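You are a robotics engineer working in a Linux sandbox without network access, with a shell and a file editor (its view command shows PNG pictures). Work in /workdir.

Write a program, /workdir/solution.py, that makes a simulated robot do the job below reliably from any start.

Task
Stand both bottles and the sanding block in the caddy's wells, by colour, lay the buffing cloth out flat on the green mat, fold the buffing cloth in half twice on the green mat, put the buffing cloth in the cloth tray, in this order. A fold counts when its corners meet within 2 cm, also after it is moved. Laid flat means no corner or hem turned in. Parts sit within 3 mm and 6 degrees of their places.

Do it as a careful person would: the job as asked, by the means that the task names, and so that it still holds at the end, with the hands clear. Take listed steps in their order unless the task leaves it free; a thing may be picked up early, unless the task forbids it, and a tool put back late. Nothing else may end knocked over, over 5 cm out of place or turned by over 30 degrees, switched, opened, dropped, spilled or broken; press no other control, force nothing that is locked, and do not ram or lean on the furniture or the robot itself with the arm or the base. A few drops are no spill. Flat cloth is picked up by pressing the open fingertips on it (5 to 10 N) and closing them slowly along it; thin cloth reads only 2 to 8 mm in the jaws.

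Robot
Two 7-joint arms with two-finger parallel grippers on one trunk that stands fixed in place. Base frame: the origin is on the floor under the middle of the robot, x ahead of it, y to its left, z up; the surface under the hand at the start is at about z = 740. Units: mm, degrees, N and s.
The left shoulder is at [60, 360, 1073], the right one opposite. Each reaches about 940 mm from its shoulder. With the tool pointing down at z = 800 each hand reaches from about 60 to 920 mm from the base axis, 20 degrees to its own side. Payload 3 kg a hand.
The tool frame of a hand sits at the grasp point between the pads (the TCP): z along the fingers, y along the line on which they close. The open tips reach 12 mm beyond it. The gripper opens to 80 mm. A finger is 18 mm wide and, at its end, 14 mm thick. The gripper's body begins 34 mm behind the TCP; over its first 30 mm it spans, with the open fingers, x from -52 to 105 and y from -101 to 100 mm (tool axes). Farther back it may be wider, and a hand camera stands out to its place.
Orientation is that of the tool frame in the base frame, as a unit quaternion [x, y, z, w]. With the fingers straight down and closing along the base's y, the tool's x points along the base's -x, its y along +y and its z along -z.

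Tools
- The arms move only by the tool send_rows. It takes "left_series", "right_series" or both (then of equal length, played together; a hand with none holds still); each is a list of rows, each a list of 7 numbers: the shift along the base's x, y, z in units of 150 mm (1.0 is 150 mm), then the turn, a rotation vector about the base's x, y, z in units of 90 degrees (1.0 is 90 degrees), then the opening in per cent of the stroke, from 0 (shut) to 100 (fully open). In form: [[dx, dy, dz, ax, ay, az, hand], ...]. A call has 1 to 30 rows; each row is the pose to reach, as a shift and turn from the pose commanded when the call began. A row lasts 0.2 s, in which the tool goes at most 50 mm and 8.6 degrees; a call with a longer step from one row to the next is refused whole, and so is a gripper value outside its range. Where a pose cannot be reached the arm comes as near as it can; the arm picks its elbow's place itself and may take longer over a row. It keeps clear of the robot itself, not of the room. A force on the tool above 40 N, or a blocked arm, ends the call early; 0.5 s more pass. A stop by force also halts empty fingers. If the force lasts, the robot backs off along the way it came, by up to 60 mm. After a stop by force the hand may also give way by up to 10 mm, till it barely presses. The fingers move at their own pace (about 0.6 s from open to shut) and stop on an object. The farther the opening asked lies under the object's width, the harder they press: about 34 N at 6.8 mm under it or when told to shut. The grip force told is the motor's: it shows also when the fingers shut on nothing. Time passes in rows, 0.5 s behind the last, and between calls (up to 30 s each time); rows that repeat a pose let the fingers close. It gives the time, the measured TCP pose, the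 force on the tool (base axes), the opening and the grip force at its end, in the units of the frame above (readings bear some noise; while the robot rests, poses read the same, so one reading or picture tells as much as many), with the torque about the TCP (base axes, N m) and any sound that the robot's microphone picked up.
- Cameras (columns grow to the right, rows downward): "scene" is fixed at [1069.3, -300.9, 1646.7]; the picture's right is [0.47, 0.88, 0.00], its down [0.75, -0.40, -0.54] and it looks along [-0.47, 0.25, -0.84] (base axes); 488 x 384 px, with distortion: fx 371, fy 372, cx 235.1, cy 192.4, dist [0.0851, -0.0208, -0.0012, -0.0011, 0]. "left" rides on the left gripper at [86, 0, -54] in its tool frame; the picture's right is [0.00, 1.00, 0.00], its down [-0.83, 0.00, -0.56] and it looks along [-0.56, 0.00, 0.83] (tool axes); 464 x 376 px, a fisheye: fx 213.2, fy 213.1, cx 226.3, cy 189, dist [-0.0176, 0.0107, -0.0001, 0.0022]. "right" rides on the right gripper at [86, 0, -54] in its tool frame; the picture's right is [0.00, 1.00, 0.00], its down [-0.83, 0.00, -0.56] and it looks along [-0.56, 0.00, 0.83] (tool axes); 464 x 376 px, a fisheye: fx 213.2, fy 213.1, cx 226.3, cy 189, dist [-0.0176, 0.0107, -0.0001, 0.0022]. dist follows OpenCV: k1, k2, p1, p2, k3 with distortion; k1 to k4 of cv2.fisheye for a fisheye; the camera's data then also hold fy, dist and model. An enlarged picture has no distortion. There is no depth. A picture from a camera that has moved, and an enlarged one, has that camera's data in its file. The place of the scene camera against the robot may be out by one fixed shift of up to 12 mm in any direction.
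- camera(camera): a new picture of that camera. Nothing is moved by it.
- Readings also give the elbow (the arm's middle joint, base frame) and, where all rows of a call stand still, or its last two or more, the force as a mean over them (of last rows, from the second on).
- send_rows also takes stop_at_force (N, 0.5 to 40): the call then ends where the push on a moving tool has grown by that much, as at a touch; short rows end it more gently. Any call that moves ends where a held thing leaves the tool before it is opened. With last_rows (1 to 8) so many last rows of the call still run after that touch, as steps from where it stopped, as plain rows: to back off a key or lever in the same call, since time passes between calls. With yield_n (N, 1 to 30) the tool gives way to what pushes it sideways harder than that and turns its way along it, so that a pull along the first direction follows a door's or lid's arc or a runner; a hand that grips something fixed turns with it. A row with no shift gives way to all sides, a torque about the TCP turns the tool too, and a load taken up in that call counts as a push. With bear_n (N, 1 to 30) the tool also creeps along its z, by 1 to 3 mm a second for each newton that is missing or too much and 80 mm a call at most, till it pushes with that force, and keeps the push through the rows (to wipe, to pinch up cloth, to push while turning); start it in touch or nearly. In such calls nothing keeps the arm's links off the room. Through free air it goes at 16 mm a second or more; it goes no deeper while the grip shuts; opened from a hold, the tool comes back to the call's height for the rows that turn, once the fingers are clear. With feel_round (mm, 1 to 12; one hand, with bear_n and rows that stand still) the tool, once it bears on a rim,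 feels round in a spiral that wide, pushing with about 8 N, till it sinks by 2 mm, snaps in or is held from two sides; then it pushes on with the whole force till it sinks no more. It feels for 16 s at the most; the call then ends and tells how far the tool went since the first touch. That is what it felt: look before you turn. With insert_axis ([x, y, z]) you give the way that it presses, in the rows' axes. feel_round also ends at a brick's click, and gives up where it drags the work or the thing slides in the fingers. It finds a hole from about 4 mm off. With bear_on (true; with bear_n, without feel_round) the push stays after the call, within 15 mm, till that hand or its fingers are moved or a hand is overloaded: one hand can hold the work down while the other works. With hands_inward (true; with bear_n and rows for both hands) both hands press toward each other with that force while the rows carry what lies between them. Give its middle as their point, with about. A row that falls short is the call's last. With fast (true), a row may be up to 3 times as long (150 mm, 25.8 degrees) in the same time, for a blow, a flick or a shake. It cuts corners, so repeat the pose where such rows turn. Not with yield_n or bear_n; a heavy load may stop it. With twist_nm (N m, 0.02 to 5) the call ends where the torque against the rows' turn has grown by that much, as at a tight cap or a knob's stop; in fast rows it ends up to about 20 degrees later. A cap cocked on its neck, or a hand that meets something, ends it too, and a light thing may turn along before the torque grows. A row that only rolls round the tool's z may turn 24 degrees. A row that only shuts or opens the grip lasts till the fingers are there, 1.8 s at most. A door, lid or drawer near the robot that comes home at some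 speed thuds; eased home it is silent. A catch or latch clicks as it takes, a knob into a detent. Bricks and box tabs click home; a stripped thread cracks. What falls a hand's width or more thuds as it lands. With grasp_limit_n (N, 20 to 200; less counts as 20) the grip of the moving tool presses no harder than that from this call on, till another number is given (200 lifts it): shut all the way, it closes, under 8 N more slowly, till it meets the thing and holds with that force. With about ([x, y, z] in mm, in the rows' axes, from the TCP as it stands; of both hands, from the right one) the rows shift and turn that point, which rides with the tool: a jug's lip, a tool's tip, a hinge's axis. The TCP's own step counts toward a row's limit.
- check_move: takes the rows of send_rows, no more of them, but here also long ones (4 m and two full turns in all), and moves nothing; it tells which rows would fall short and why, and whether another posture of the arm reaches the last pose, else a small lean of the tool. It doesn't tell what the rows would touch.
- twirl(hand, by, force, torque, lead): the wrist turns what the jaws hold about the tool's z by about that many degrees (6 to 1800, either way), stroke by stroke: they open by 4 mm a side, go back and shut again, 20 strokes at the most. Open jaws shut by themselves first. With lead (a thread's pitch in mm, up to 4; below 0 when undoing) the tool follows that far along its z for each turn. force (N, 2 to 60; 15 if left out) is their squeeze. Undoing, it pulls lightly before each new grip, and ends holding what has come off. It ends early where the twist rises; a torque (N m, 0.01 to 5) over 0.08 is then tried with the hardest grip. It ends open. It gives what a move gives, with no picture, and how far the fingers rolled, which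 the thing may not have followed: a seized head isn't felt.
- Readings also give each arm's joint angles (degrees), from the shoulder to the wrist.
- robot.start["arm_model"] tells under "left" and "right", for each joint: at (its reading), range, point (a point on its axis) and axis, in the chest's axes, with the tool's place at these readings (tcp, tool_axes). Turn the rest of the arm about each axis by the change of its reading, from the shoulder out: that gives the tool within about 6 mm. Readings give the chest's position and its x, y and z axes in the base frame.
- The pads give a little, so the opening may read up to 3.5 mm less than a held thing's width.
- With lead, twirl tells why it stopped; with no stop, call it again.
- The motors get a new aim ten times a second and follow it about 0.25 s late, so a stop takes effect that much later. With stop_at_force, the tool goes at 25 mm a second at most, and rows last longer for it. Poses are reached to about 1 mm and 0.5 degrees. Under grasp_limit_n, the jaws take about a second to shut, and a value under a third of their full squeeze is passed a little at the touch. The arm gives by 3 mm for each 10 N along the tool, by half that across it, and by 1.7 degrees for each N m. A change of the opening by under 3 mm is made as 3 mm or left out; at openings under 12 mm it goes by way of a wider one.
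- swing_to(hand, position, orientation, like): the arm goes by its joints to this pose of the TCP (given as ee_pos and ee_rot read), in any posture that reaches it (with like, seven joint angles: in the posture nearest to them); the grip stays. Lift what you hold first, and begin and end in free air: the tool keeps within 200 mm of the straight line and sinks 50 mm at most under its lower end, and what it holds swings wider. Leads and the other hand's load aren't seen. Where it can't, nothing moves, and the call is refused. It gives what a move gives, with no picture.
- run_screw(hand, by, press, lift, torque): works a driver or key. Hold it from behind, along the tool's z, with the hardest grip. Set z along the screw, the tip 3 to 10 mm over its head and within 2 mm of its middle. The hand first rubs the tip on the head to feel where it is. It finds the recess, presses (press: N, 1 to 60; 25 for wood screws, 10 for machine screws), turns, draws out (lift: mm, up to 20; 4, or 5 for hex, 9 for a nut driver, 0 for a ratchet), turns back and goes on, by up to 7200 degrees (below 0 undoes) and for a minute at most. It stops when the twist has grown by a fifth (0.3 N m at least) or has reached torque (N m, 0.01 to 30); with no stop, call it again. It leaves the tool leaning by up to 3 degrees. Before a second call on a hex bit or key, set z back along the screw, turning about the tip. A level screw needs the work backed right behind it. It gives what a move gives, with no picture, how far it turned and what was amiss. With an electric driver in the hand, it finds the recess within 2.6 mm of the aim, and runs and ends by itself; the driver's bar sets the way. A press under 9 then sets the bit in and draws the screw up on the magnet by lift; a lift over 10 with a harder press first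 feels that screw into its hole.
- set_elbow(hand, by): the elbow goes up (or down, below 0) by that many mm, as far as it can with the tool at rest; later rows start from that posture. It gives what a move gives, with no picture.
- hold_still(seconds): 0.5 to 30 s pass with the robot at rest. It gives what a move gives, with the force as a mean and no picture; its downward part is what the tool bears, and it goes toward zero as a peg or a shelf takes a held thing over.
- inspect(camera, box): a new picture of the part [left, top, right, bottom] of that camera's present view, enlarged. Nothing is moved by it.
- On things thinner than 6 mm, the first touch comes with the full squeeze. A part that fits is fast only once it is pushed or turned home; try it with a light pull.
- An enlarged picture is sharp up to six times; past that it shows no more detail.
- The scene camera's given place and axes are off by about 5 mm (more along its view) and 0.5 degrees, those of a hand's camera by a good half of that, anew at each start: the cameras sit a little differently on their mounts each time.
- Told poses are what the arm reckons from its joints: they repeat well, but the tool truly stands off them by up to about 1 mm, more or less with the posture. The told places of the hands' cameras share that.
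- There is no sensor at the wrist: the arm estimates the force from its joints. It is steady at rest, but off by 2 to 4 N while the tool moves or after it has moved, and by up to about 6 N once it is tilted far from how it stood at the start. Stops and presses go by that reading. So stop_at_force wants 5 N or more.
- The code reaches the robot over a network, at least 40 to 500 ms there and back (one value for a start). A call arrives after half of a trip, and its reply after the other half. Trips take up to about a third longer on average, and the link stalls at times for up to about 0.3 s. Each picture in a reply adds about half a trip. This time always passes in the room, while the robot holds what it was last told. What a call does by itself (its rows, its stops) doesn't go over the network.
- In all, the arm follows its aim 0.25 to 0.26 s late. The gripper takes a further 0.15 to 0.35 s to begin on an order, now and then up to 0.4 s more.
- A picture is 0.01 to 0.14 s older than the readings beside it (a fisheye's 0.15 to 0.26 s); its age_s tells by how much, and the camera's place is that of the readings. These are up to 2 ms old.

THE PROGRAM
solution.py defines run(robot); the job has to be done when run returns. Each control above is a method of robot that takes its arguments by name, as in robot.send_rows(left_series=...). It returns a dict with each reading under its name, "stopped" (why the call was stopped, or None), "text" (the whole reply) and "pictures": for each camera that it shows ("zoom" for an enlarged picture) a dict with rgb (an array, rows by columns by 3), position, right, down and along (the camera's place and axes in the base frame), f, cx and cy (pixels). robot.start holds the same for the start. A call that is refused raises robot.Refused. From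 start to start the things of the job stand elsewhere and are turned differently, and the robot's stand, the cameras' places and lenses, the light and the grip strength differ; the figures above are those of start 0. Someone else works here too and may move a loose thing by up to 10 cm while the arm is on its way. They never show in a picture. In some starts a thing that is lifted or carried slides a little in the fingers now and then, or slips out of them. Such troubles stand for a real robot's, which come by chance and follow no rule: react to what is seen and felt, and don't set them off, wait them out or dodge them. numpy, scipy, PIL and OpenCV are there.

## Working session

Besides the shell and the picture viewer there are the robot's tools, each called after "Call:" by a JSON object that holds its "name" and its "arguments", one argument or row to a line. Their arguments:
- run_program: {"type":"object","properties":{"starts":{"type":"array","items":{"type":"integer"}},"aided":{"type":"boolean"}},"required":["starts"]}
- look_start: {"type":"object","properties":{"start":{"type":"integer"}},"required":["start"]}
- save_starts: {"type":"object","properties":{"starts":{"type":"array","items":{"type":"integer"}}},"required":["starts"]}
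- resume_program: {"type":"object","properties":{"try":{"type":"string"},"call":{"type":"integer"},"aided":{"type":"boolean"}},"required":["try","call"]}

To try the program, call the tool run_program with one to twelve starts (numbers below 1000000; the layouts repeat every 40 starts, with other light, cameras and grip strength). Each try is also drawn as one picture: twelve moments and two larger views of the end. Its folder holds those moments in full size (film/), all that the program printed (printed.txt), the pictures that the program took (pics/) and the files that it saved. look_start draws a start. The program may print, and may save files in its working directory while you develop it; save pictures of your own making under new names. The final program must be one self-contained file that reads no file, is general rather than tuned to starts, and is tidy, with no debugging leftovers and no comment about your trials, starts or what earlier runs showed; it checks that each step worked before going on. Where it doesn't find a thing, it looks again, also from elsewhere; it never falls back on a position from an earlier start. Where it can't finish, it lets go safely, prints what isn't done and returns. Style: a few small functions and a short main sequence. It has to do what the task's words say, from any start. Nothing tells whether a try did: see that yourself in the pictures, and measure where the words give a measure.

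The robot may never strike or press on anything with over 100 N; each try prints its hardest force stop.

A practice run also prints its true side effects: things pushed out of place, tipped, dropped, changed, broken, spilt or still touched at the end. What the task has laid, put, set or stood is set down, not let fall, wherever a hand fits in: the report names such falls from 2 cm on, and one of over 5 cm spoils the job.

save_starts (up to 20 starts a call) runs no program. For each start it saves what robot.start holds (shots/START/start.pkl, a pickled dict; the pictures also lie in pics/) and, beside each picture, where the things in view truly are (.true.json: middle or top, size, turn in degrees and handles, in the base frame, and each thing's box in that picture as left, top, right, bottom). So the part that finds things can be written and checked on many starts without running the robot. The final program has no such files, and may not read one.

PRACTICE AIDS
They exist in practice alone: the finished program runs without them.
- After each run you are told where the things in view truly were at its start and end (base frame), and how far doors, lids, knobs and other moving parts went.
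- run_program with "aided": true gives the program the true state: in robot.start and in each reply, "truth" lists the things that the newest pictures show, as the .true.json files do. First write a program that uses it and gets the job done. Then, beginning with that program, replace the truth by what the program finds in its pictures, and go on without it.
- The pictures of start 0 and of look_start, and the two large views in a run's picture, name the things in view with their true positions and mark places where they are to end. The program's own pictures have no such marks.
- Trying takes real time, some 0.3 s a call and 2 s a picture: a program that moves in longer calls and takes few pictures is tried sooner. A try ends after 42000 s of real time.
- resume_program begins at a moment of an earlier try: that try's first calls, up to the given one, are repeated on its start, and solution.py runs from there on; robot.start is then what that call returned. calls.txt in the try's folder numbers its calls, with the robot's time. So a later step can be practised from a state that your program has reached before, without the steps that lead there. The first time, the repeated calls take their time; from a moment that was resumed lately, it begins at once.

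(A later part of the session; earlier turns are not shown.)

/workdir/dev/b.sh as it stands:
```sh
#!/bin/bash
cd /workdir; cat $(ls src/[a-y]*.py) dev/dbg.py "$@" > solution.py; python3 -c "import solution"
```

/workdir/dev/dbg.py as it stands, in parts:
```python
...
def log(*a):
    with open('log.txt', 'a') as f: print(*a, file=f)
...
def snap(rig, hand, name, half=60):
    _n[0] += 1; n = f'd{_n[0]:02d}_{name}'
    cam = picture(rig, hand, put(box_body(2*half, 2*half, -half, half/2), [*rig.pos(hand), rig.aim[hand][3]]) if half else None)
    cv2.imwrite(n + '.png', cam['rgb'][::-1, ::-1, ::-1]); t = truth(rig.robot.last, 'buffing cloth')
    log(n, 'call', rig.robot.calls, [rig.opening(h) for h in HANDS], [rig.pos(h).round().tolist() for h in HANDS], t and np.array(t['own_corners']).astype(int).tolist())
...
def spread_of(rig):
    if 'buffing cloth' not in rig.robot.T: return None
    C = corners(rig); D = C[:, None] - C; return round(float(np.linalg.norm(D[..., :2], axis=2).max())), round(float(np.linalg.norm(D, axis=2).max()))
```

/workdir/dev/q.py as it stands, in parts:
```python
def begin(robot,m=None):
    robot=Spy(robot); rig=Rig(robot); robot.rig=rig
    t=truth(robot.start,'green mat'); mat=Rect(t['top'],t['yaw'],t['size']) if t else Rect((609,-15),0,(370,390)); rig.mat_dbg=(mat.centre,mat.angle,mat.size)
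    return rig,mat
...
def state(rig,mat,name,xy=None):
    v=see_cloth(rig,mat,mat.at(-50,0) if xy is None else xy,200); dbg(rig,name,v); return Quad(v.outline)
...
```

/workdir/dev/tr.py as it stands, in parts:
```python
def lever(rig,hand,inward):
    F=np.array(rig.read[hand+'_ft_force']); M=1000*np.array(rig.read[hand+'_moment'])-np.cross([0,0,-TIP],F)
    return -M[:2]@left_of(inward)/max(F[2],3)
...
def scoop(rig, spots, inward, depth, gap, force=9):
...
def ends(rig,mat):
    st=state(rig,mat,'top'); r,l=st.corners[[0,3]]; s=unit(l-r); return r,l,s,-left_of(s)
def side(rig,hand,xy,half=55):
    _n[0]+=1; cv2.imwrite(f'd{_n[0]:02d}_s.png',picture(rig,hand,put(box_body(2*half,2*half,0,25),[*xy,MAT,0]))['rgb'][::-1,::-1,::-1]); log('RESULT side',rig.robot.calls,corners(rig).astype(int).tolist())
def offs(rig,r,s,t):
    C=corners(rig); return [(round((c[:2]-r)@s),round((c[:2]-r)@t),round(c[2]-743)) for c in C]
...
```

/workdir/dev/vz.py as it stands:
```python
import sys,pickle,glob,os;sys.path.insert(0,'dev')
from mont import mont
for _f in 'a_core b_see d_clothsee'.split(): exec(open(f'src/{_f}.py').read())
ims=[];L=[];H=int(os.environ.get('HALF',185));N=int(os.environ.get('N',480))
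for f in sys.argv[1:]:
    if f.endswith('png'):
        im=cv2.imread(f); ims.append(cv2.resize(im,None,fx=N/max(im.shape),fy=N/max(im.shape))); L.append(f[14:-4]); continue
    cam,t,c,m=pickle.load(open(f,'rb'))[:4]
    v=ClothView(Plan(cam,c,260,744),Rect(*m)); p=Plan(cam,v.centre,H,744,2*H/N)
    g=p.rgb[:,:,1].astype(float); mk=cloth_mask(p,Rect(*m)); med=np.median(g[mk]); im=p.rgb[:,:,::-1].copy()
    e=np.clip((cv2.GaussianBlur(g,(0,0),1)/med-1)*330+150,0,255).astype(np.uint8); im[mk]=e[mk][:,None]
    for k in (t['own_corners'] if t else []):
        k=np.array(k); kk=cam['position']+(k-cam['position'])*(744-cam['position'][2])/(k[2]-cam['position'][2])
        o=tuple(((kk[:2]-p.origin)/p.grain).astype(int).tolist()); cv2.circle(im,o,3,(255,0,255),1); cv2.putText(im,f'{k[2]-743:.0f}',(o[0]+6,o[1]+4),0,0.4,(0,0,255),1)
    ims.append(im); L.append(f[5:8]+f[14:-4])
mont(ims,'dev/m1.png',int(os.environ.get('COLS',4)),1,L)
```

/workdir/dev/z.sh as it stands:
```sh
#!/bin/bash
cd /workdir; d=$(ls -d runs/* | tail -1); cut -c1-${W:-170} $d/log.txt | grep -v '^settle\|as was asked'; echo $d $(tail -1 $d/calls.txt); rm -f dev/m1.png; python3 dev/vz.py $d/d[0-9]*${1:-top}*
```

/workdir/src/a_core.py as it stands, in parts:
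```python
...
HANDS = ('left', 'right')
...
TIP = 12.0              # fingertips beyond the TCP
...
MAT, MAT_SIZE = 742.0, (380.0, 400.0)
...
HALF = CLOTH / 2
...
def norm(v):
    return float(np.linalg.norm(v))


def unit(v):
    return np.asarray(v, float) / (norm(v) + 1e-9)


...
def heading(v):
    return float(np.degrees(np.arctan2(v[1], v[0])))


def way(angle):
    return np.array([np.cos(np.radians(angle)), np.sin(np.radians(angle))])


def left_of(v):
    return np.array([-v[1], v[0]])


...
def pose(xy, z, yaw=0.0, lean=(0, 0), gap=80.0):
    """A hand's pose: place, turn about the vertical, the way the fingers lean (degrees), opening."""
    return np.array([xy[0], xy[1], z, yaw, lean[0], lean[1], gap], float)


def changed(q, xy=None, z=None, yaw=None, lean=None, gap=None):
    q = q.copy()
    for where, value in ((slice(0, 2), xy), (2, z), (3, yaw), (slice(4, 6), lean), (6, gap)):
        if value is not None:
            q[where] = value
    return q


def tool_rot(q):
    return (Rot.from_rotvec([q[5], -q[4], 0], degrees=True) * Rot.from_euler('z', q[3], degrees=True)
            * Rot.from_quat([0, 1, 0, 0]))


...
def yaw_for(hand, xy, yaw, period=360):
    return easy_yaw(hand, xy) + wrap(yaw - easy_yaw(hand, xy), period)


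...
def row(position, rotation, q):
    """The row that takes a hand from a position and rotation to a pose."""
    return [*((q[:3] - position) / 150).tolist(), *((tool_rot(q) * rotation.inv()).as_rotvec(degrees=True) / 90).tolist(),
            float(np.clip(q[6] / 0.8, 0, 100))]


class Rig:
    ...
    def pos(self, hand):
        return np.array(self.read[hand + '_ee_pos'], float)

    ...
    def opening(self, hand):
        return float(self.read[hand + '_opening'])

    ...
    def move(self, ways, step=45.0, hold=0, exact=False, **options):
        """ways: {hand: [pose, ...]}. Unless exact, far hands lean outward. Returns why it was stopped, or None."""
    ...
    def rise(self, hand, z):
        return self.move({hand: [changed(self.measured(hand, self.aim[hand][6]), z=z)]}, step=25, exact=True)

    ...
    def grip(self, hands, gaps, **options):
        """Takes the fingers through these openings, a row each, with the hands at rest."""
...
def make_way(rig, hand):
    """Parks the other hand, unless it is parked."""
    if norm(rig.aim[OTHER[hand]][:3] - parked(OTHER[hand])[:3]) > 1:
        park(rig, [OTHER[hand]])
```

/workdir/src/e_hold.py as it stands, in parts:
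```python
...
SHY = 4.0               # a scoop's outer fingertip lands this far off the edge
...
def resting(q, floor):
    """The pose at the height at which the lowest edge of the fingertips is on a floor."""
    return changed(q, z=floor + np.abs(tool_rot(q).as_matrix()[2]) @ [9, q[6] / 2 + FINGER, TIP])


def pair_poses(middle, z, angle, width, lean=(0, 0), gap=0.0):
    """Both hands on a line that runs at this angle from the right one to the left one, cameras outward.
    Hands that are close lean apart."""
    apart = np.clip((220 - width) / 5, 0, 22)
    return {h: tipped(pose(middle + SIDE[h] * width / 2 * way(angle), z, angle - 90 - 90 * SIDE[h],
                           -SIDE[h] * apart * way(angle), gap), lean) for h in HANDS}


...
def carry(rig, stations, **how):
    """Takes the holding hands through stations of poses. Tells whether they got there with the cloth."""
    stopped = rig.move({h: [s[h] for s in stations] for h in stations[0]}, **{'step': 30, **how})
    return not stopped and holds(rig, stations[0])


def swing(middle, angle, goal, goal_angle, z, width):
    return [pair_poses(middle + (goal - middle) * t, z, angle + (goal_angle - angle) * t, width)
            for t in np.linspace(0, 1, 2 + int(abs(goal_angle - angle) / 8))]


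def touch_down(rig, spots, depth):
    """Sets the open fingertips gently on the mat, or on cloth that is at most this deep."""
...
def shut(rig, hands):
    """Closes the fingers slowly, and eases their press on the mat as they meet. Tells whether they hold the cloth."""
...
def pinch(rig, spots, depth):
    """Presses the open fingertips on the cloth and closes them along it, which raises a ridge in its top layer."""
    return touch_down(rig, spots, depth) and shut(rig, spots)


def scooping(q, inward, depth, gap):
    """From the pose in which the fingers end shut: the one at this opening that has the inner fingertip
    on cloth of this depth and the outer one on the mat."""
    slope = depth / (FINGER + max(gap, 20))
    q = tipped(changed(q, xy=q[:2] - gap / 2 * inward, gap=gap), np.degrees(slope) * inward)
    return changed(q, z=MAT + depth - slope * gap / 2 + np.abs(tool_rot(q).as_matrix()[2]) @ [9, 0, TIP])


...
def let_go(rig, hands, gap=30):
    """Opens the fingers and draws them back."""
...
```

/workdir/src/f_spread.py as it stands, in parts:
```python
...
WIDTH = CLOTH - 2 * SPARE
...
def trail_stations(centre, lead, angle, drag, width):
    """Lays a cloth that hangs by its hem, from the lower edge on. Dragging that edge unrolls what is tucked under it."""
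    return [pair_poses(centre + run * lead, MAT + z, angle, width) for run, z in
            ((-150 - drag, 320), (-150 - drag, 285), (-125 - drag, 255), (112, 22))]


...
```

View /workdir/dev/m1.png

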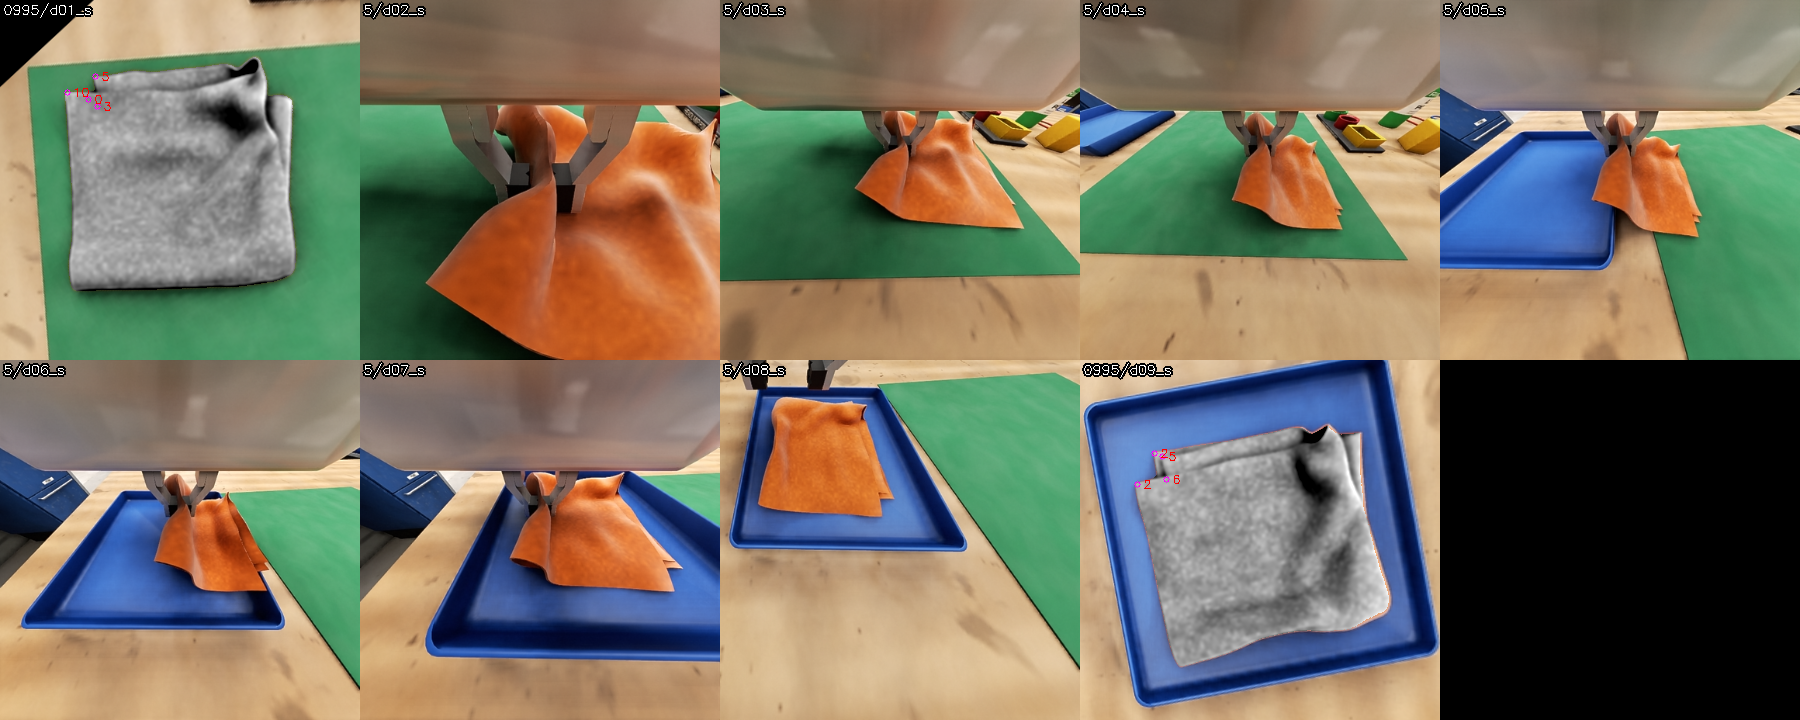

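```bash
cd /workdir && cat >> dev/tr.py <<'EOF'
def unpinch(rig,hands,gap,force=5):
    for h in hands:
        q=rig.aim[h]; rig.move({h:[resting(q,MAT)]},step=1.4,exact=True,stop_at_force=8)
        rig.grip([h],[0]*2,bear_n=force); log('RESULT down',round(rig.pos(h)[2]-resting(q,MAT)[2],1),rig.read[h+'_ft_force'])
    rig.grip(hands,np.linspace(12,gap,int(gap/6))); log('RESULT opened',[rig.read[h+'_ft_force'] for h in hands])
    for h in hands: rig.aim[h][6]=gap
EOF
cat > dev/k7.py <<'EOF'
def run(robot):
    rig,mat=begin(robot)
    for gap,on,W in ((44,8,WIDTH),(56,10,WIDTH+24)):
        st=state(rig,mat,'s',mat.centre); m=st.middles[3]; inward=unit(st.centre-m); ang=heading(inward)+90
        spots=pair_poses(m+(on+gap/2)*inward,MAT+15,ang,W,gap=gap)
        pinch(rig,spots,3); snap(rig,'right','s',60)
        lift=[pair_poses(m+60*inward,MAT+150,ang,W)]+swing(m+90*inward,ang,mat.centre+170*way(0),90,MAT+320,W)
        carry(rig,lift,hold=4); snap(rig,'right','s',70)
        carry(rig,trail_stations(mat.centre,way(180),90,20,W)[1:]); snap(rig,'right','s',60)
        unpinch(rig,HANDS,gap+4); snap(rig,'right','s',60); let_go(rig,HANDS)
    state(rig,mat,'s',mat.centre)
EOF
cat dev/tr.py dev/k7.py > dev/k8.py; dev/b.sh dev/q.py dev/k8.py
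```

```text
(no output)
```

Call:
{"name": "resume_program", "arguments": {
  "try": "080_start0",
  "call": 70,
  "aided": true
}}

```text
start 0: the program ran to its end; ended at 297 s after 56 calls; force stops 1, the hardest at 69 N; side effects: none; picture: runs/100_start0/film.png
truly, at the start (base frame, mm): polish bottle middle [852.0, -316.0, 790.0], turned -155.0 degrees; sealant bottle middle [525.0, -319.0, 786.0], turned 58.0 degrees; sanding block middle [676.0, -437.0, 763.0], turned -91.0 degrees; buffing cloth middle [568.0, 45.0, 763.0], its own corners [[608.0, -19.0, 743.0], [663.0, 52.0, 767.0], [519.0, 28.0, 743.0], [504.0, -41.0, 753.0]], 22% lying open; green mat top [609.0, -15.0, 742.0], turned 90.0 degrees; cloth tray top [691.0, 353.0, 744.0], turned 73.0 degrees; polishing caddy middle [680.0, -285.0, 754.0], turned -180.0 degrees; red plug middle [583.0, -530.0, 746.0], turned 90.0 degrees; right lamp cluster middle [485.0, -601.0, 804.0], turned 90.0 degrees; red plug middle [583.0, -580.0, 746.0], turned 90.0 degrees; red test lead middle [702.0, -555.0, 742.0]; cloth tray middle [691.0, 353.0, 752.0], turned 73.0 degrees; blue plug middle [583.0, -630.0, 746.0], turned 90.0 degrees; blue plug middle [583.0, -680.0, 746.0], turned 90.0 degrees
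truly, at the end (base frame, mm): polish bottle middle [852.0, -316.0, 790.0], turned -155.0 degrees; sealant bottle middle [525.0, -319.0, 786.0], turned 58.0 degrees; sanding block middle [676.0, -437.0, 763.0], turned -91.0 degrees; buffing cloth middle [663.0, -120.0, 751.0], its own corners [[704.0, -134.0, 757.0], [501.0, -143.0, 743.0], [694.0, -144.0, 743.0], [740.0, -92.0, 743.0]], 51% lying open; green mat top [609.0, -15.0, 742.0], turned 90.0 degrees; cloth tray top [691.0, 353.0, 744.0], turned 73.0 degrees; polishing caddy middle [680.0, -285.0, 754.0], turned -180.0 degrees
```

```bash
cd /workdir && W=170 COLS=5 N=360 HALF=180 dev/z.sh _s | grep 'RESULT\|STOP\|runs\|shut\|reach\|quad' | grep -v side
```

```text
  quad [[449, -159], [741, -155], [757, 134], [447, 140]] [294. 301.] 11.3 7.4
  STOP call 13 stopped in row 2 (right hand): the force on the tool passed its limit at 69 N (the readings are from after the stop); the commanded pose is now the measure
  shut [0.0, 1.5] call 15
RESULT down 0.3 [-0.8, 2.8, 5.2]
RESULT down 2.9 [-1.7, -1.5, 3.8]
RESULT opened [[0.8, 1.3, -0.7], [-0.1, -1.2, -1.2]]
  quad [[488, -154], [781, -245], [812, -21], [543, 51]] [219. 292.] 115.5 84.5
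  shut [0.0, 0.0] call 40
RESULT down 0.4 [-2.2, 2.2, 7.8]
RESULT down 4.0 [0.4, 0.0, 4.9]
RESULT opened [[-0.3, 0.9, 0.0], [1.4, 1.2, -1.1]]
  quad [[483, -154], [779, -243], [811, -23], [543, 55]] [220. 294.] 119.6 87.5
runs/100_start0 126 296.5 s inspect
```

View /workdir/dev/m1.png

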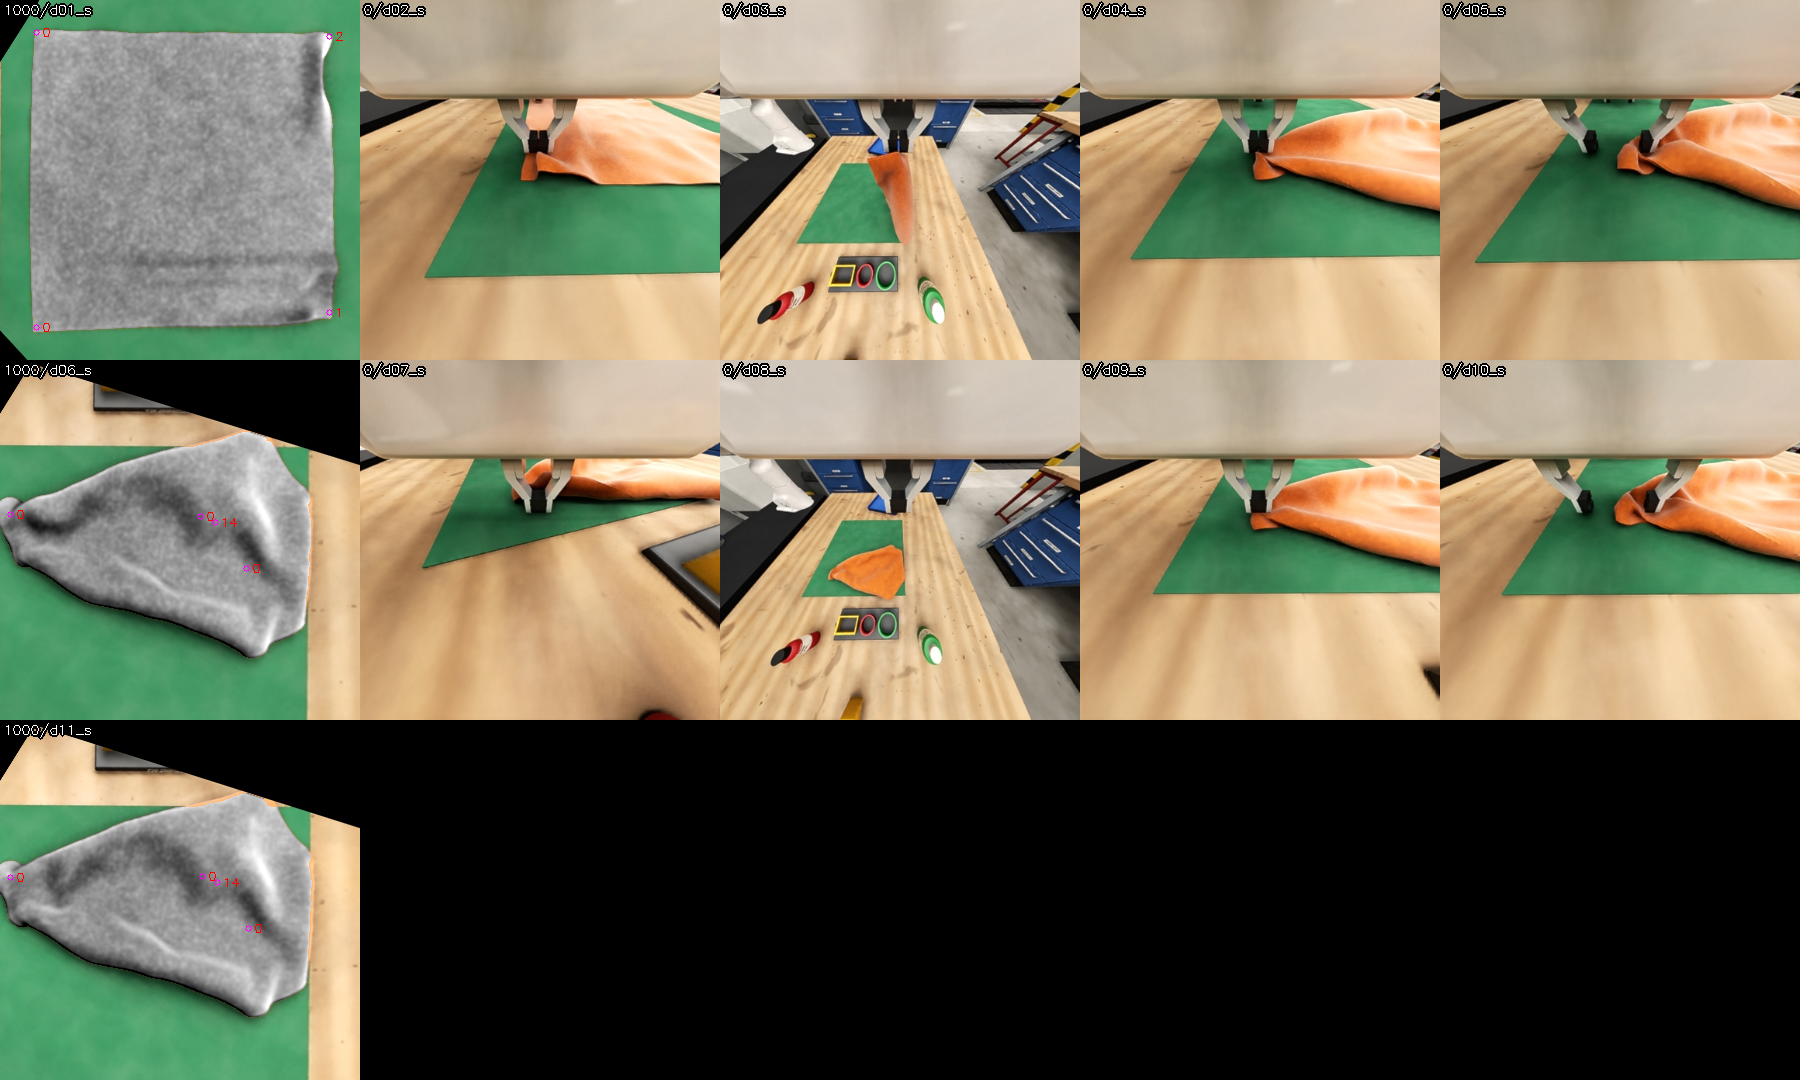

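```bash
cd /workdir && python3 - <<'EOF'
import cv2,numpy as np
a=cv2.imread('runs/093_start0/d24_s.png'); b=cv2.imread('runs/093_start0/d16_s.png'); c=cv2.imread('runs/098_start15/d04_s.png'); print(a.shape,b.shape,c.shape)
def crop(i,x0,y0,x1,y1): h,w=i.shape[:2]; return cv2.resize(i[int(y0*h):int(y1*h),int(x0*w):int(x1*w)],(600,600),interpolation=cv2.INTER_CUBIC)
cv2.imwrite('dev/m1.png',np.hstack([crop(a,0,0,.75,.75),crop(b,0,.1,.75,.95),crop(c,0,.1,.7,.8)]))
EOF
```

```text
(464, 464, 3) (464, 464, 3) (464, 464, 3)
```

View /workdir/dev/m1.png

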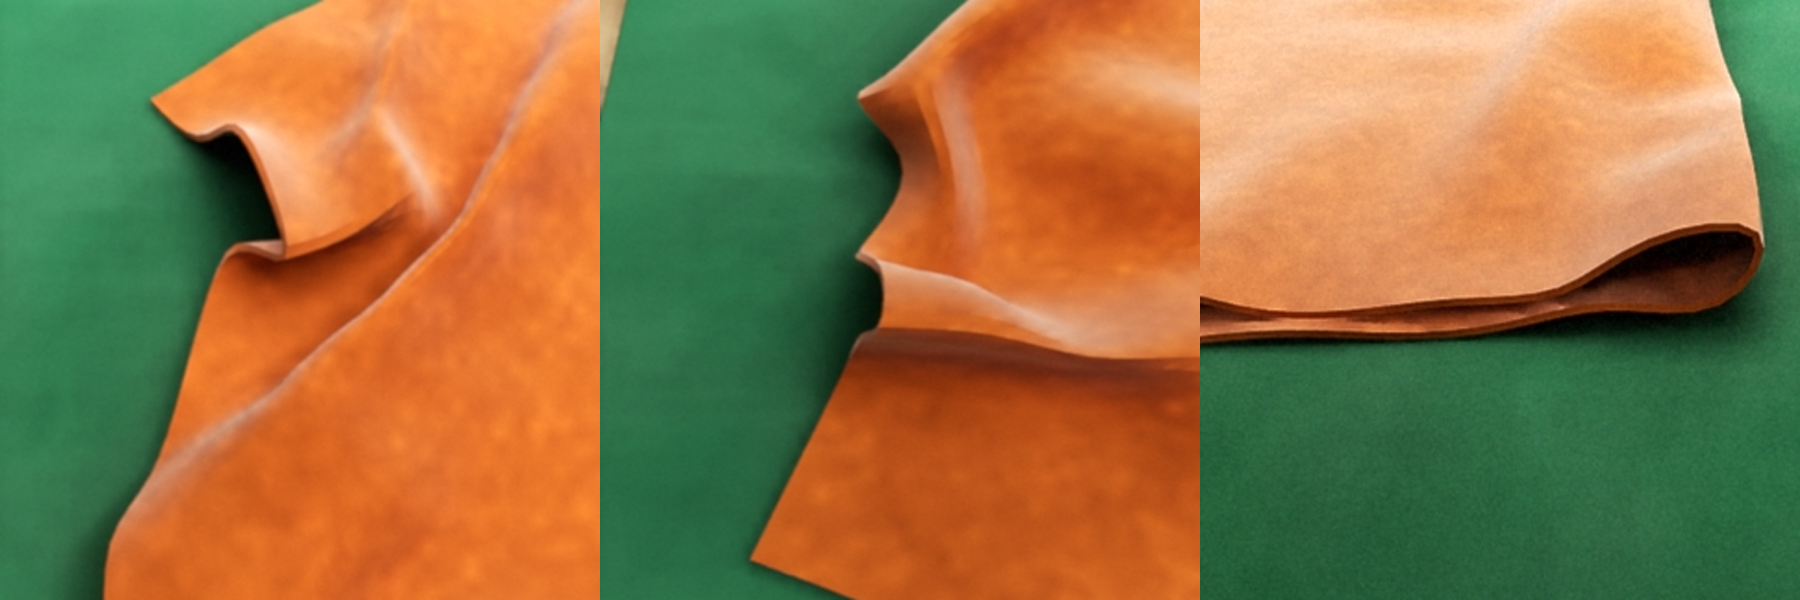

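```bash
cd /workdir && cat > dev/k7.py <<'EOF'
def run(robot):
    rig,mat=begin(robot)
    for gap,W in ((50,WIDTH),(50,WIDTH)):
        st=state(rig,mat,'s',mat.centre); m=st.middles[3]; inward=unit(st.centre-m); ang=heading(inward)+90
        spots=pair_poses(m+(gap-SHY)*inward,MAT+15,ang,W)
        if not scoop(rig,spots,inward,1.3,gap,7): return
        lift=[pair_poses(m+60*inward,MAT+150,ang,W)]+swing(m+90*inward,ang,mat.centre+170*way(0),90,MAT+320,W)
        carry(rig,lift,hold=4); snap(rig,'right','s',60)
        carry(rig,trail_stations(mat.centre,way(180),90,20,W)[1:]); snap(rig,'right','s',50)
        let_go(rig,HANDS); side(rig,'right',rig.pos('right')[:2],50)
    state(rig,mat,'s',mat.centre)
EOF
cat dev/tr.py dev/k7.py > dev/k8.py; dev/b.sh dev/q.py dev/k8.py
```

```text
(no output)
```

Call:
{"name": "resume_program", "arguments": {
  "try": "080_start0",
  "call": 70,
  "aided": true
}}

```text
start 0: the program ran to its end; ended at 274 s after 57 calls; force stops 2, the hardest at 58 N; side effects: none; picture: runs/101_start0/film.png
truly, at the start (base frame, mm): polish bottle middle [852.0, -316.0, 790.0], turned -155.0 degrees; sealant bottle middle [525.0, -319.0, 786.0], turned 58.0 degrees; sanding block middle [676.0, -437.0, 763.0], turned -91.0 degrees; buffing cloth middle [568.0, 45.0, 763.0], its own corners [[608.0, -19.0, 743.0], [663.0, 52.0, 767.0], [519.0, 28.0, 743.0], [504.0, -41.0, 753.0]], 22% lying open; green mat top [609.0, -15.0, 742.0], turned 90.0 degrees; cloth tray top [691.0, 353.0, 744.0], turned 73.0 degrees; polishing caddy middle [680.0, -285.0, 754.0], turned -180.0 degrees; red plug middle [583.0, -530.0, 746.0], turned 90.0 degrees; right lamp cluster middle [485.0, -601.0, 804.0], turned 90.0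 degrees; red plug middle [583.0, -580.0, 746.0], turned 90.0 degrees; red test lead middle [702.0, -555.0, 742.0]; cloth tray middle [691.0, 353.0, 752.0], turned 73.0 degrees; blue plug middle [583.0, -630.0, 746.0], turned 90.0 degrees; blue plug middle [583.0, -680.0, 746.0], turned 90.0 degrees
truly, at the end (base frame, mm): polish bottle middle [852.0, -316.0, 790.0], turned -155.0 degrees; sealant bottle middle [525.0, -319.0, 786.0], turned 58.0 degrees; sanding block middle [676.0, -437.0, 763.0], turned -91.0 degrees; buffing cloth middle [611.0, -23.0, 744.0], its own corners [[747.0, -179.0, 743.0], [461.0, -153.0, 743.0], [475.0, 129.0, 743.0], [763.0, 115.0, 743.0]], 97% lying open; green mat top [609.0, -15.0, 742.0], turned 90.0 degrees; cloth tray top [691.0, 353.0, 744.0], turned 73.0 degrees; polishing caddy middle [680.0, -285.0, 754.0], turned -180.0 degrees
```

```bash
cd /workdir && rm runs/101_start0/d01_s.pkl; W=170 COLS=6 N=320 HALF=180 dev/z.sh _s | grep 'RESULT\|STOP\|runs\|shut\|reach\|quad' | grep -v side
```

```text
  quad [[449, -159], [741, -155], [757, 134], [447, 140]] [294. 301.] 11.3 7.4
RESULT level left [[1.2, -15.0], [1.1, -7.0]]
RESULT level right [[1.1, -21.0], [1.1, -3.0]]
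  STOP call 20 stopped in row 5 (left hand): the force on the tool passed its limit at 58 N (the readings are from after the stop); the commanded pose is now the measured
RESULT end [(23, 38.5), (-23, -0.6)]
  shut [2.3, 2.5] call 24
  quad [[468, -164], [768, -165], [770, 139], [478, 134]] [296. 301.] 8.7 10.9
RESULT level left [[1.1, -5.0]]
RESULT level right [[1.1, -6.0]]
  STOP call 44 stopped in row 8 (left hand): the force on the tool passed its limit at 42 N (the readings are from after the stop); the commanded pose is now the measured
RESULT end [(59, 2.4), (-20, -1.0)]
  shut [2.3, 2.5] call 47
  quad [[466, -165], [750, -179], [771, 123], [475, 136]] [291. 302.] 8.8 6.2
runs/101_start0 127 273.9 s inspect
```

View /workdir/dev/m1.png

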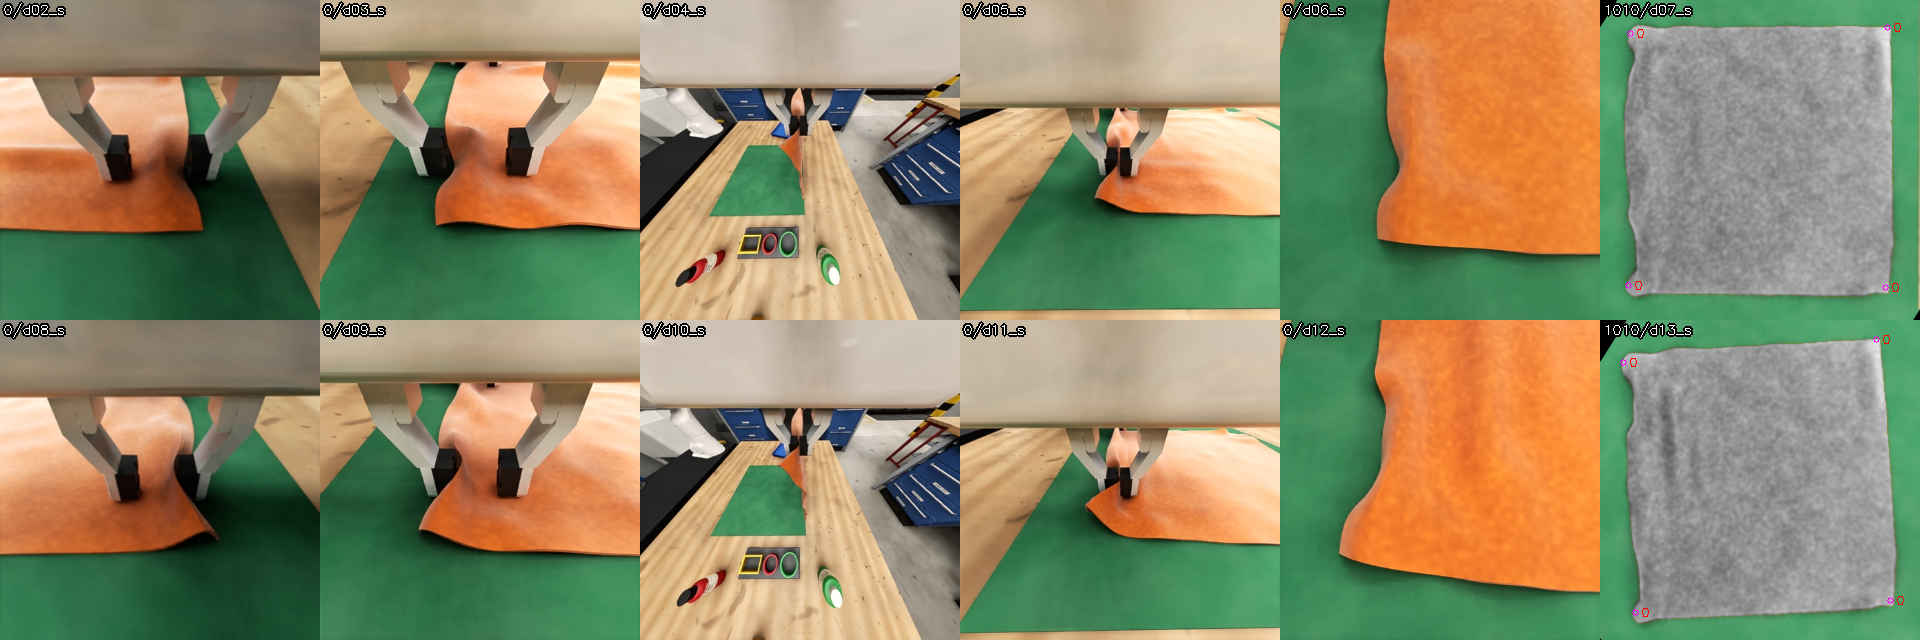

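```bash
cd /workdir && cat >> dev/tr.py <<'EOF'
def scoop2(rig, spots, inward, depth, gap, ease=1.2):
    if not touch_down(rig, {h: scooping(q,inward,depth,gap) for h, q in spots.items()}, 3): return False
    S={}; log('RESULT start',[(round(lever(rig,h,inward)),rig.read[h+'_ft_force'][2]) for h in spots])
    for h,q in spots.items():
        P=[scooping(q,inward,depth,g) for g in np.linspace(gap,12,int(gap/4))]
        S[h+'_series']=[row(P[0][:3]-[0,0,ease],tool_rot(P[0]),changed(a,gap=b[6])) for a,b in zip(P,P[1:]+P[-1:])]
    rig.read=rig.robot.send_rows(**S); log('RESULT end',[(round(lever(rig,h,inward)),rig.read[h+'_ft_force'][2]) for h in spots])
    for h in spots: snap(rig,h,'s',50)
    return shut(rig, spots)
def fold1h(rig,mat,gap=50,off=64,short=45,to_left=False,depth=2.6,iron=(10,)):
    r,l,s,t=ends(rig,mat); a,b=(r,l) if to_left else (l,r); inward=unit(b-a); hand='left' if (a+b)[1]>0 else 'right'
    log('RESULT strip',offs(rig,b,inward,t))
    e=a+off*t; q=pose(e+(gap-SHY)*inward,MAT+17,yaw_for(hand,e,heading(t)),gap=0)
    if not scoop2(rig,{hand:q},inward,depth,gap): return
    L=norm(b-a); P=[{hand:changed(q,xy=e+run*inward,z=MAT+z)} for run,z in ((55,50),(100,90),(HALF,104),(195,90),(L-short,30))]
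    carry(rig,P[:2],step=15,hold=1); snap(rig,hand,'s',90); log('RESULT up',offs(rig,b,inward,t))
    carry(rig,P[2:],step=15,hold=1); snap(rig,hand,'s',90); log('RESULT down',offs(rig,b,inward,t))
    let_go(rig,[hand]); side(rig,hand,b-60*inward+60*t,80); state(rig,mat,'s'); make_way(rig,hand)
    for z in iron:
        p=b+70*t; q=pose(p-120*inward,MAT+TIP+z,yaw_for(hand,p,heading(s),180),gap=76)
        rig.move({hand:[changed(q,z=900),changed(q,z=800)]}); rig.move({hand:[changed(q,z=q[2]+8),changed(q,xy=p-95*inward),changed(q,xy=p+10*inward)]},step=10); rig.rise(hand,860); side(rig,hand,p-50*inward,80)
        log('RESULT ironed',offs(rig,b,inward,t),spread_of(rig))
    state(rig,mat,'s')
EOF
cat > dev/k7.py <<'EOF'
def run(robot):
    rig,mat=begin(robot); fold1h(rig,mat)
EOF
cat dev/tr.py dev/k7.py > dev/k8.py; dev/b.sh dev/q.py dev/k8.py
cat > dev/y.sh <<'EOF'
#!/bin/bash
cd /workdir; W=170 COLS=${COLS:-7} N=${N:-280} HALF=${HALF:-115} dev/z.sh _s | grep 'RESULT\|STOP\|runs\|shut\|reach\|ROOM' | grep -v 'RESULT side' | sed 's/RESULT //; s/, /,/g'
EOF
chmod +x dev/y.sh
```

```text
(no output)
```

Call:
{"name": "resume_program", "arguments": {
  "try": "090_start15",
  "call": 98,
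  "aided": true
}}

```text
start 15: the program ran to its end; ended at 317 s after 28 calls; force stops 0; side effects: none; picture: runs/102_start15/film.png
truly, at the start (base frame, mm): polish bottle middle [963.0, -307.0, 790.0], turned 12.0 degrees; sealant bottle middle [617.0, -353.0, 786.0], turned -155.0 degrees; sanding block middle [695.0, -257.0, 763.0], turned -53.0 degrees; buffing cloth middle [751.0, 13.0, 763.0], its own corners [[817.0, -12.0, 743.0], [830.0, 68.0, 770.0], [699.0, -29.0, 749.0], [746.0, -82.0, 745.0]], 22% lying open; green mat top [724.0, 32.0, 742.0], turned 98.0 degrees; cloth tray top [680.0, 388.0, 744.0], turned 114.0 degrees; cloth tray middle [680.0, 388.0, 752.0], turned 114.0 degrees; right lamp cluster middle [679.0, -565.0, 804.0], turned 98.0 degrees; red plug middle [767.0, -482.0, 746.0], turned 98.0 degrees; polishing caddy middle [830.0, -226.0, 754.0], turned -172.0 degrees; red plug middle [773.0, -532.0, 746.0], turned 98.0 degrees
truly, at the end (base frame, mm): polish bottle middle [963.0, -307.0, 790.0], turned 12.0 degrees; sealant bottle middle [617.0, -353.0, 786.0], turned -155.0 degrees; sanding block middle [695.0, -257.0, 763.0], turned -53.0 degrees; buffing cloth middle [640.0, -20.0, 749.0], its own corners [[589.0, -114.0, 769.0], [592.0, -116.0, 743.0], [608.0, -118.0, 744.0], [539.0, 52.0, 743.0]], 33% lying open; green mat top [724.0, 32.0, 742.0], turned 98.0 degrees; cloth tray top [680.0, 388.0, 744.0], turned 114.0 degrees; polishing caddy middle [830.0, -226.0, 754.0], turned -172.0 degrees
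```

```bash
cd /workdir && dev/y.sh
```

```text
strip [(-286,-8,1),(-8,8,0),(-1,19,1),(-293,-1,1)]
start [(-35,8.2)]
end [(-32,5.5)]
  shut [2.8] call 13
up [(-234,19,87),(-8,8,0),(-1,19,1),(-293,3,1)]
down [(-65,-4,35),(-8,8,0),(-1,19,1),(-185,-29,0)]
ironed [(-8,1,26),(-5,3,0),(-1,19,1),(-179,-26,0)] (183,183)
runs/102_start15 126 316.6 s inspect
```

View /workdir/dev/m1.png

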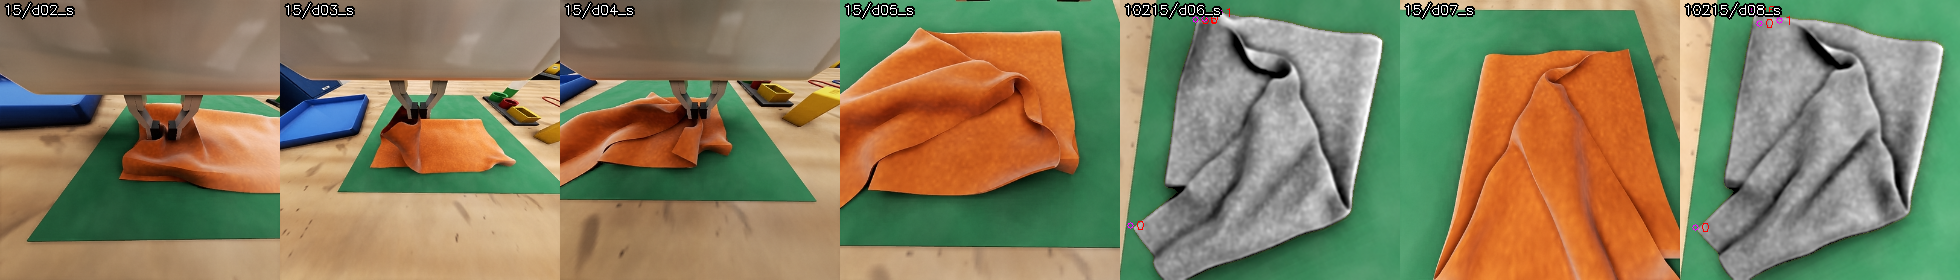

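```bash
cd /workdir && cat >> dev/tr.py <<'EOF'
def catch(rig,mat,trials):
    r,l,s,t=ends(rig,mat)
    for (hand,e,inward),(fn,gap,depth,arg) in zip((('left',l+64*t,-s),('right',r+64*t,s),('right',r+110*s,t),('left',l-100*s,t)),trials):
        o=state(rig,mat,'top').outline; o=o[np.abs((o-e)@left_of(inward))<10]; e=e+((o-e)@inward).min()*inward
        q=pose(e+(gap-SHY)*inward,MAT+17,yaw_for(hand,e,heading(inward)+90,180),gap=0)
        fn(rig,{hand:q},inward,depth,gap,arg)
        rig.move({hand:[changed(q,z=MAT+55)]},step=15,exact=True,hold=2); snap(rig,hand,'s',80); log('RESULT ==',fn.__name__,gap,depth,arg,rig.opening(hand))
        rig.move({hand:[changed(q,xy=e+25*inward,z=MAT+22)]},step=15,exact=True); let_go(rig,[hand]); side(rig,hand,e+25*inward,60)
EOF
cat > dev/k7.py <<'EOF'
def run(robot):
    rig,mat=begin(robot); catch(rig,mat,[(scoop,62,2.2,8),(scoop,50,2.2,8),(scoop2,74,2.6,1.2),(scoop2,62,1.6,1.2)])
EOF
cat dev/tr.py dev/k7.py > dev/k8.py; dev/b.sh dev/q.py dev/k8.py
```

```text
(no output)
```

Call:
{"name": "resume_program", "arguments": {
  "try": "090_start15",
  "call": 98,
  "aided": true
}}

```text
start 15: the program ran to its end; ended at 413 s after 80 calls; force stops 0; side effects: none; picture: runs/103_start15/film.png
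truly, at the start (base frame, mm): polish bottle middle [963.0, -307.0, 790.0], turned 12.0 degrees; sealant bottle middle [617.0, -353.0, 786.0], turned -155.0 degrees; sanding block middle [695.0, -257.0, 763.0], turned -53.0 degrees; buffing cloth middle [751.0, 13.0, 763.0], its own corners [[817.0, -12.0, 743.0], [830.0, 68.0, 770.0], [699.0, -29.0, 749.0], [746.0, -82.0, 745.0]], 22% lying open; green mat top [724.0, 32.0, 742.0], turned 98.0 degrees; cloth tray top [680.0, 388.0, 744.0], turned 114.0 degrees; cloth tray middle [680.0, 388.0, 752.0], turned 114.0 degrees; right lamp cluster middle [679.0, -565.0, 804.0], turned 98.0 degrees; red plug middle [767.0, -482.0, 746.0], turned 98.0 degrees; polishing caddy middle [830.0, -226.0, 754.0], turned -172.0 degrees; red plug middle [773.0, -532.0, 746.0], turned 98.0 degrees
truly, at the end (base frame, mm): polish bottle middle [963.0, -307.0, 790.0], turned 12.0 degrees; sealant bottle middle [617.0, -353.0, 786.0], turned -155.0 degrees; sanding block middle [695.0, -257.0, 763.0], turned -53.0 degrees; buffing cloth middle [616.0, 34.0, 751.0], its own corners [[560.0, 107.0, 755.0], [585.0, -85.0, 743.0], [591.0, -84.0, 743.0], [557.0, 108.0, 743.0]], 40% lying open; green mat top [724.0, 32.0, 742.0], turned 98.0 degrees; cloth tray top [680.0, 388.0, 744.0], turned 114.0 degrees; cloth tray middle [680.0, 388.0, 752.0], turned 114.0 degrees; polishing caddy middle [830.0, -226.0, 754.0], turned -172.0 degrees
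```

```bash
cd /workdir && COLS=6 N=320 dev/y.sh
```

```text
level left [[1.8,-27.0],[1.7,-15.0]]
end [(-1,11.3)]
  shut [5.2] call 18
== scoop 62 2.2 8 3.6
level right [[1.8,-35.0],[1.5,14.0],[1.6,3.0]]
end [(11,10.3)]
  shut [3.2] call 40
== scoop 50 2.2 8 3.2
start [(-15,7.8)]
end [(79,2.6)]
  shut [4.8] call 58
== scoop2 74 2.6 1.2 4.8
start [(38,7.8)]
end [(15,6.5)]
  shut [4.4] call 74
== scoop2 62 1.6 1.2 4.4
runs/103_start15 178 412.6 s inspect
```

View /workdir/dev/m1.png

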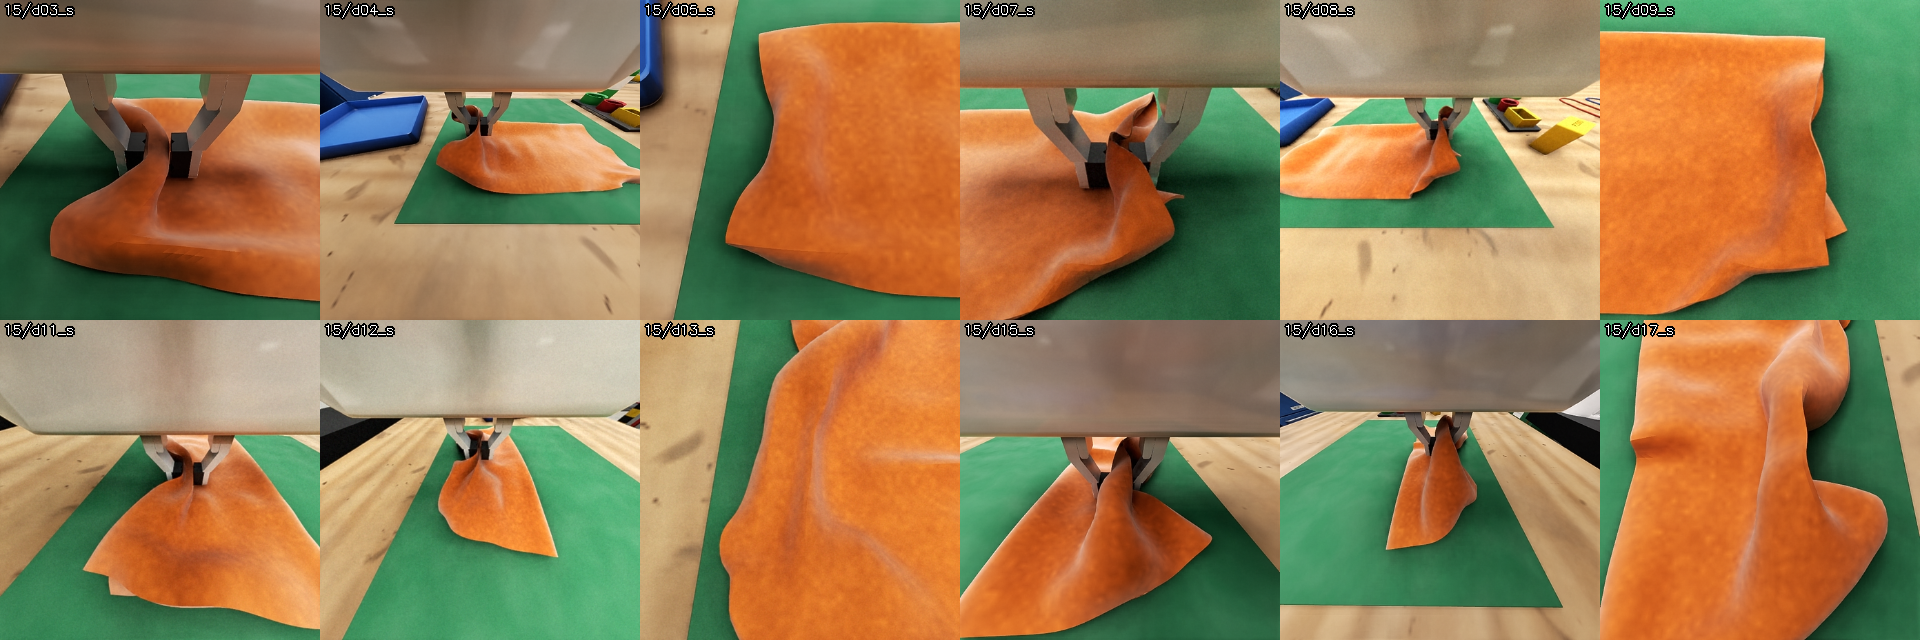

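```bash
cd /workdir && sed -i 's/if not scoop2(rig,{hand:q},inward,depth,gap): return/if not scoop(rig,{hand:q},inward,depth,gap,8): return/; s/to_left=False,depth=2.6/to_left=False,depth=1.8/' dev/tr.py; cat > dev/k7.py <<'EOF'
def run(robot):
    rig,mat=begin(robot); fold1h(rig,mat,52)
EOF
cat dev/tr.py dev/k7.py > dev/k8.py; dev/b.sh dev/q.py dev/k8.py
```

```text
(no output)
```

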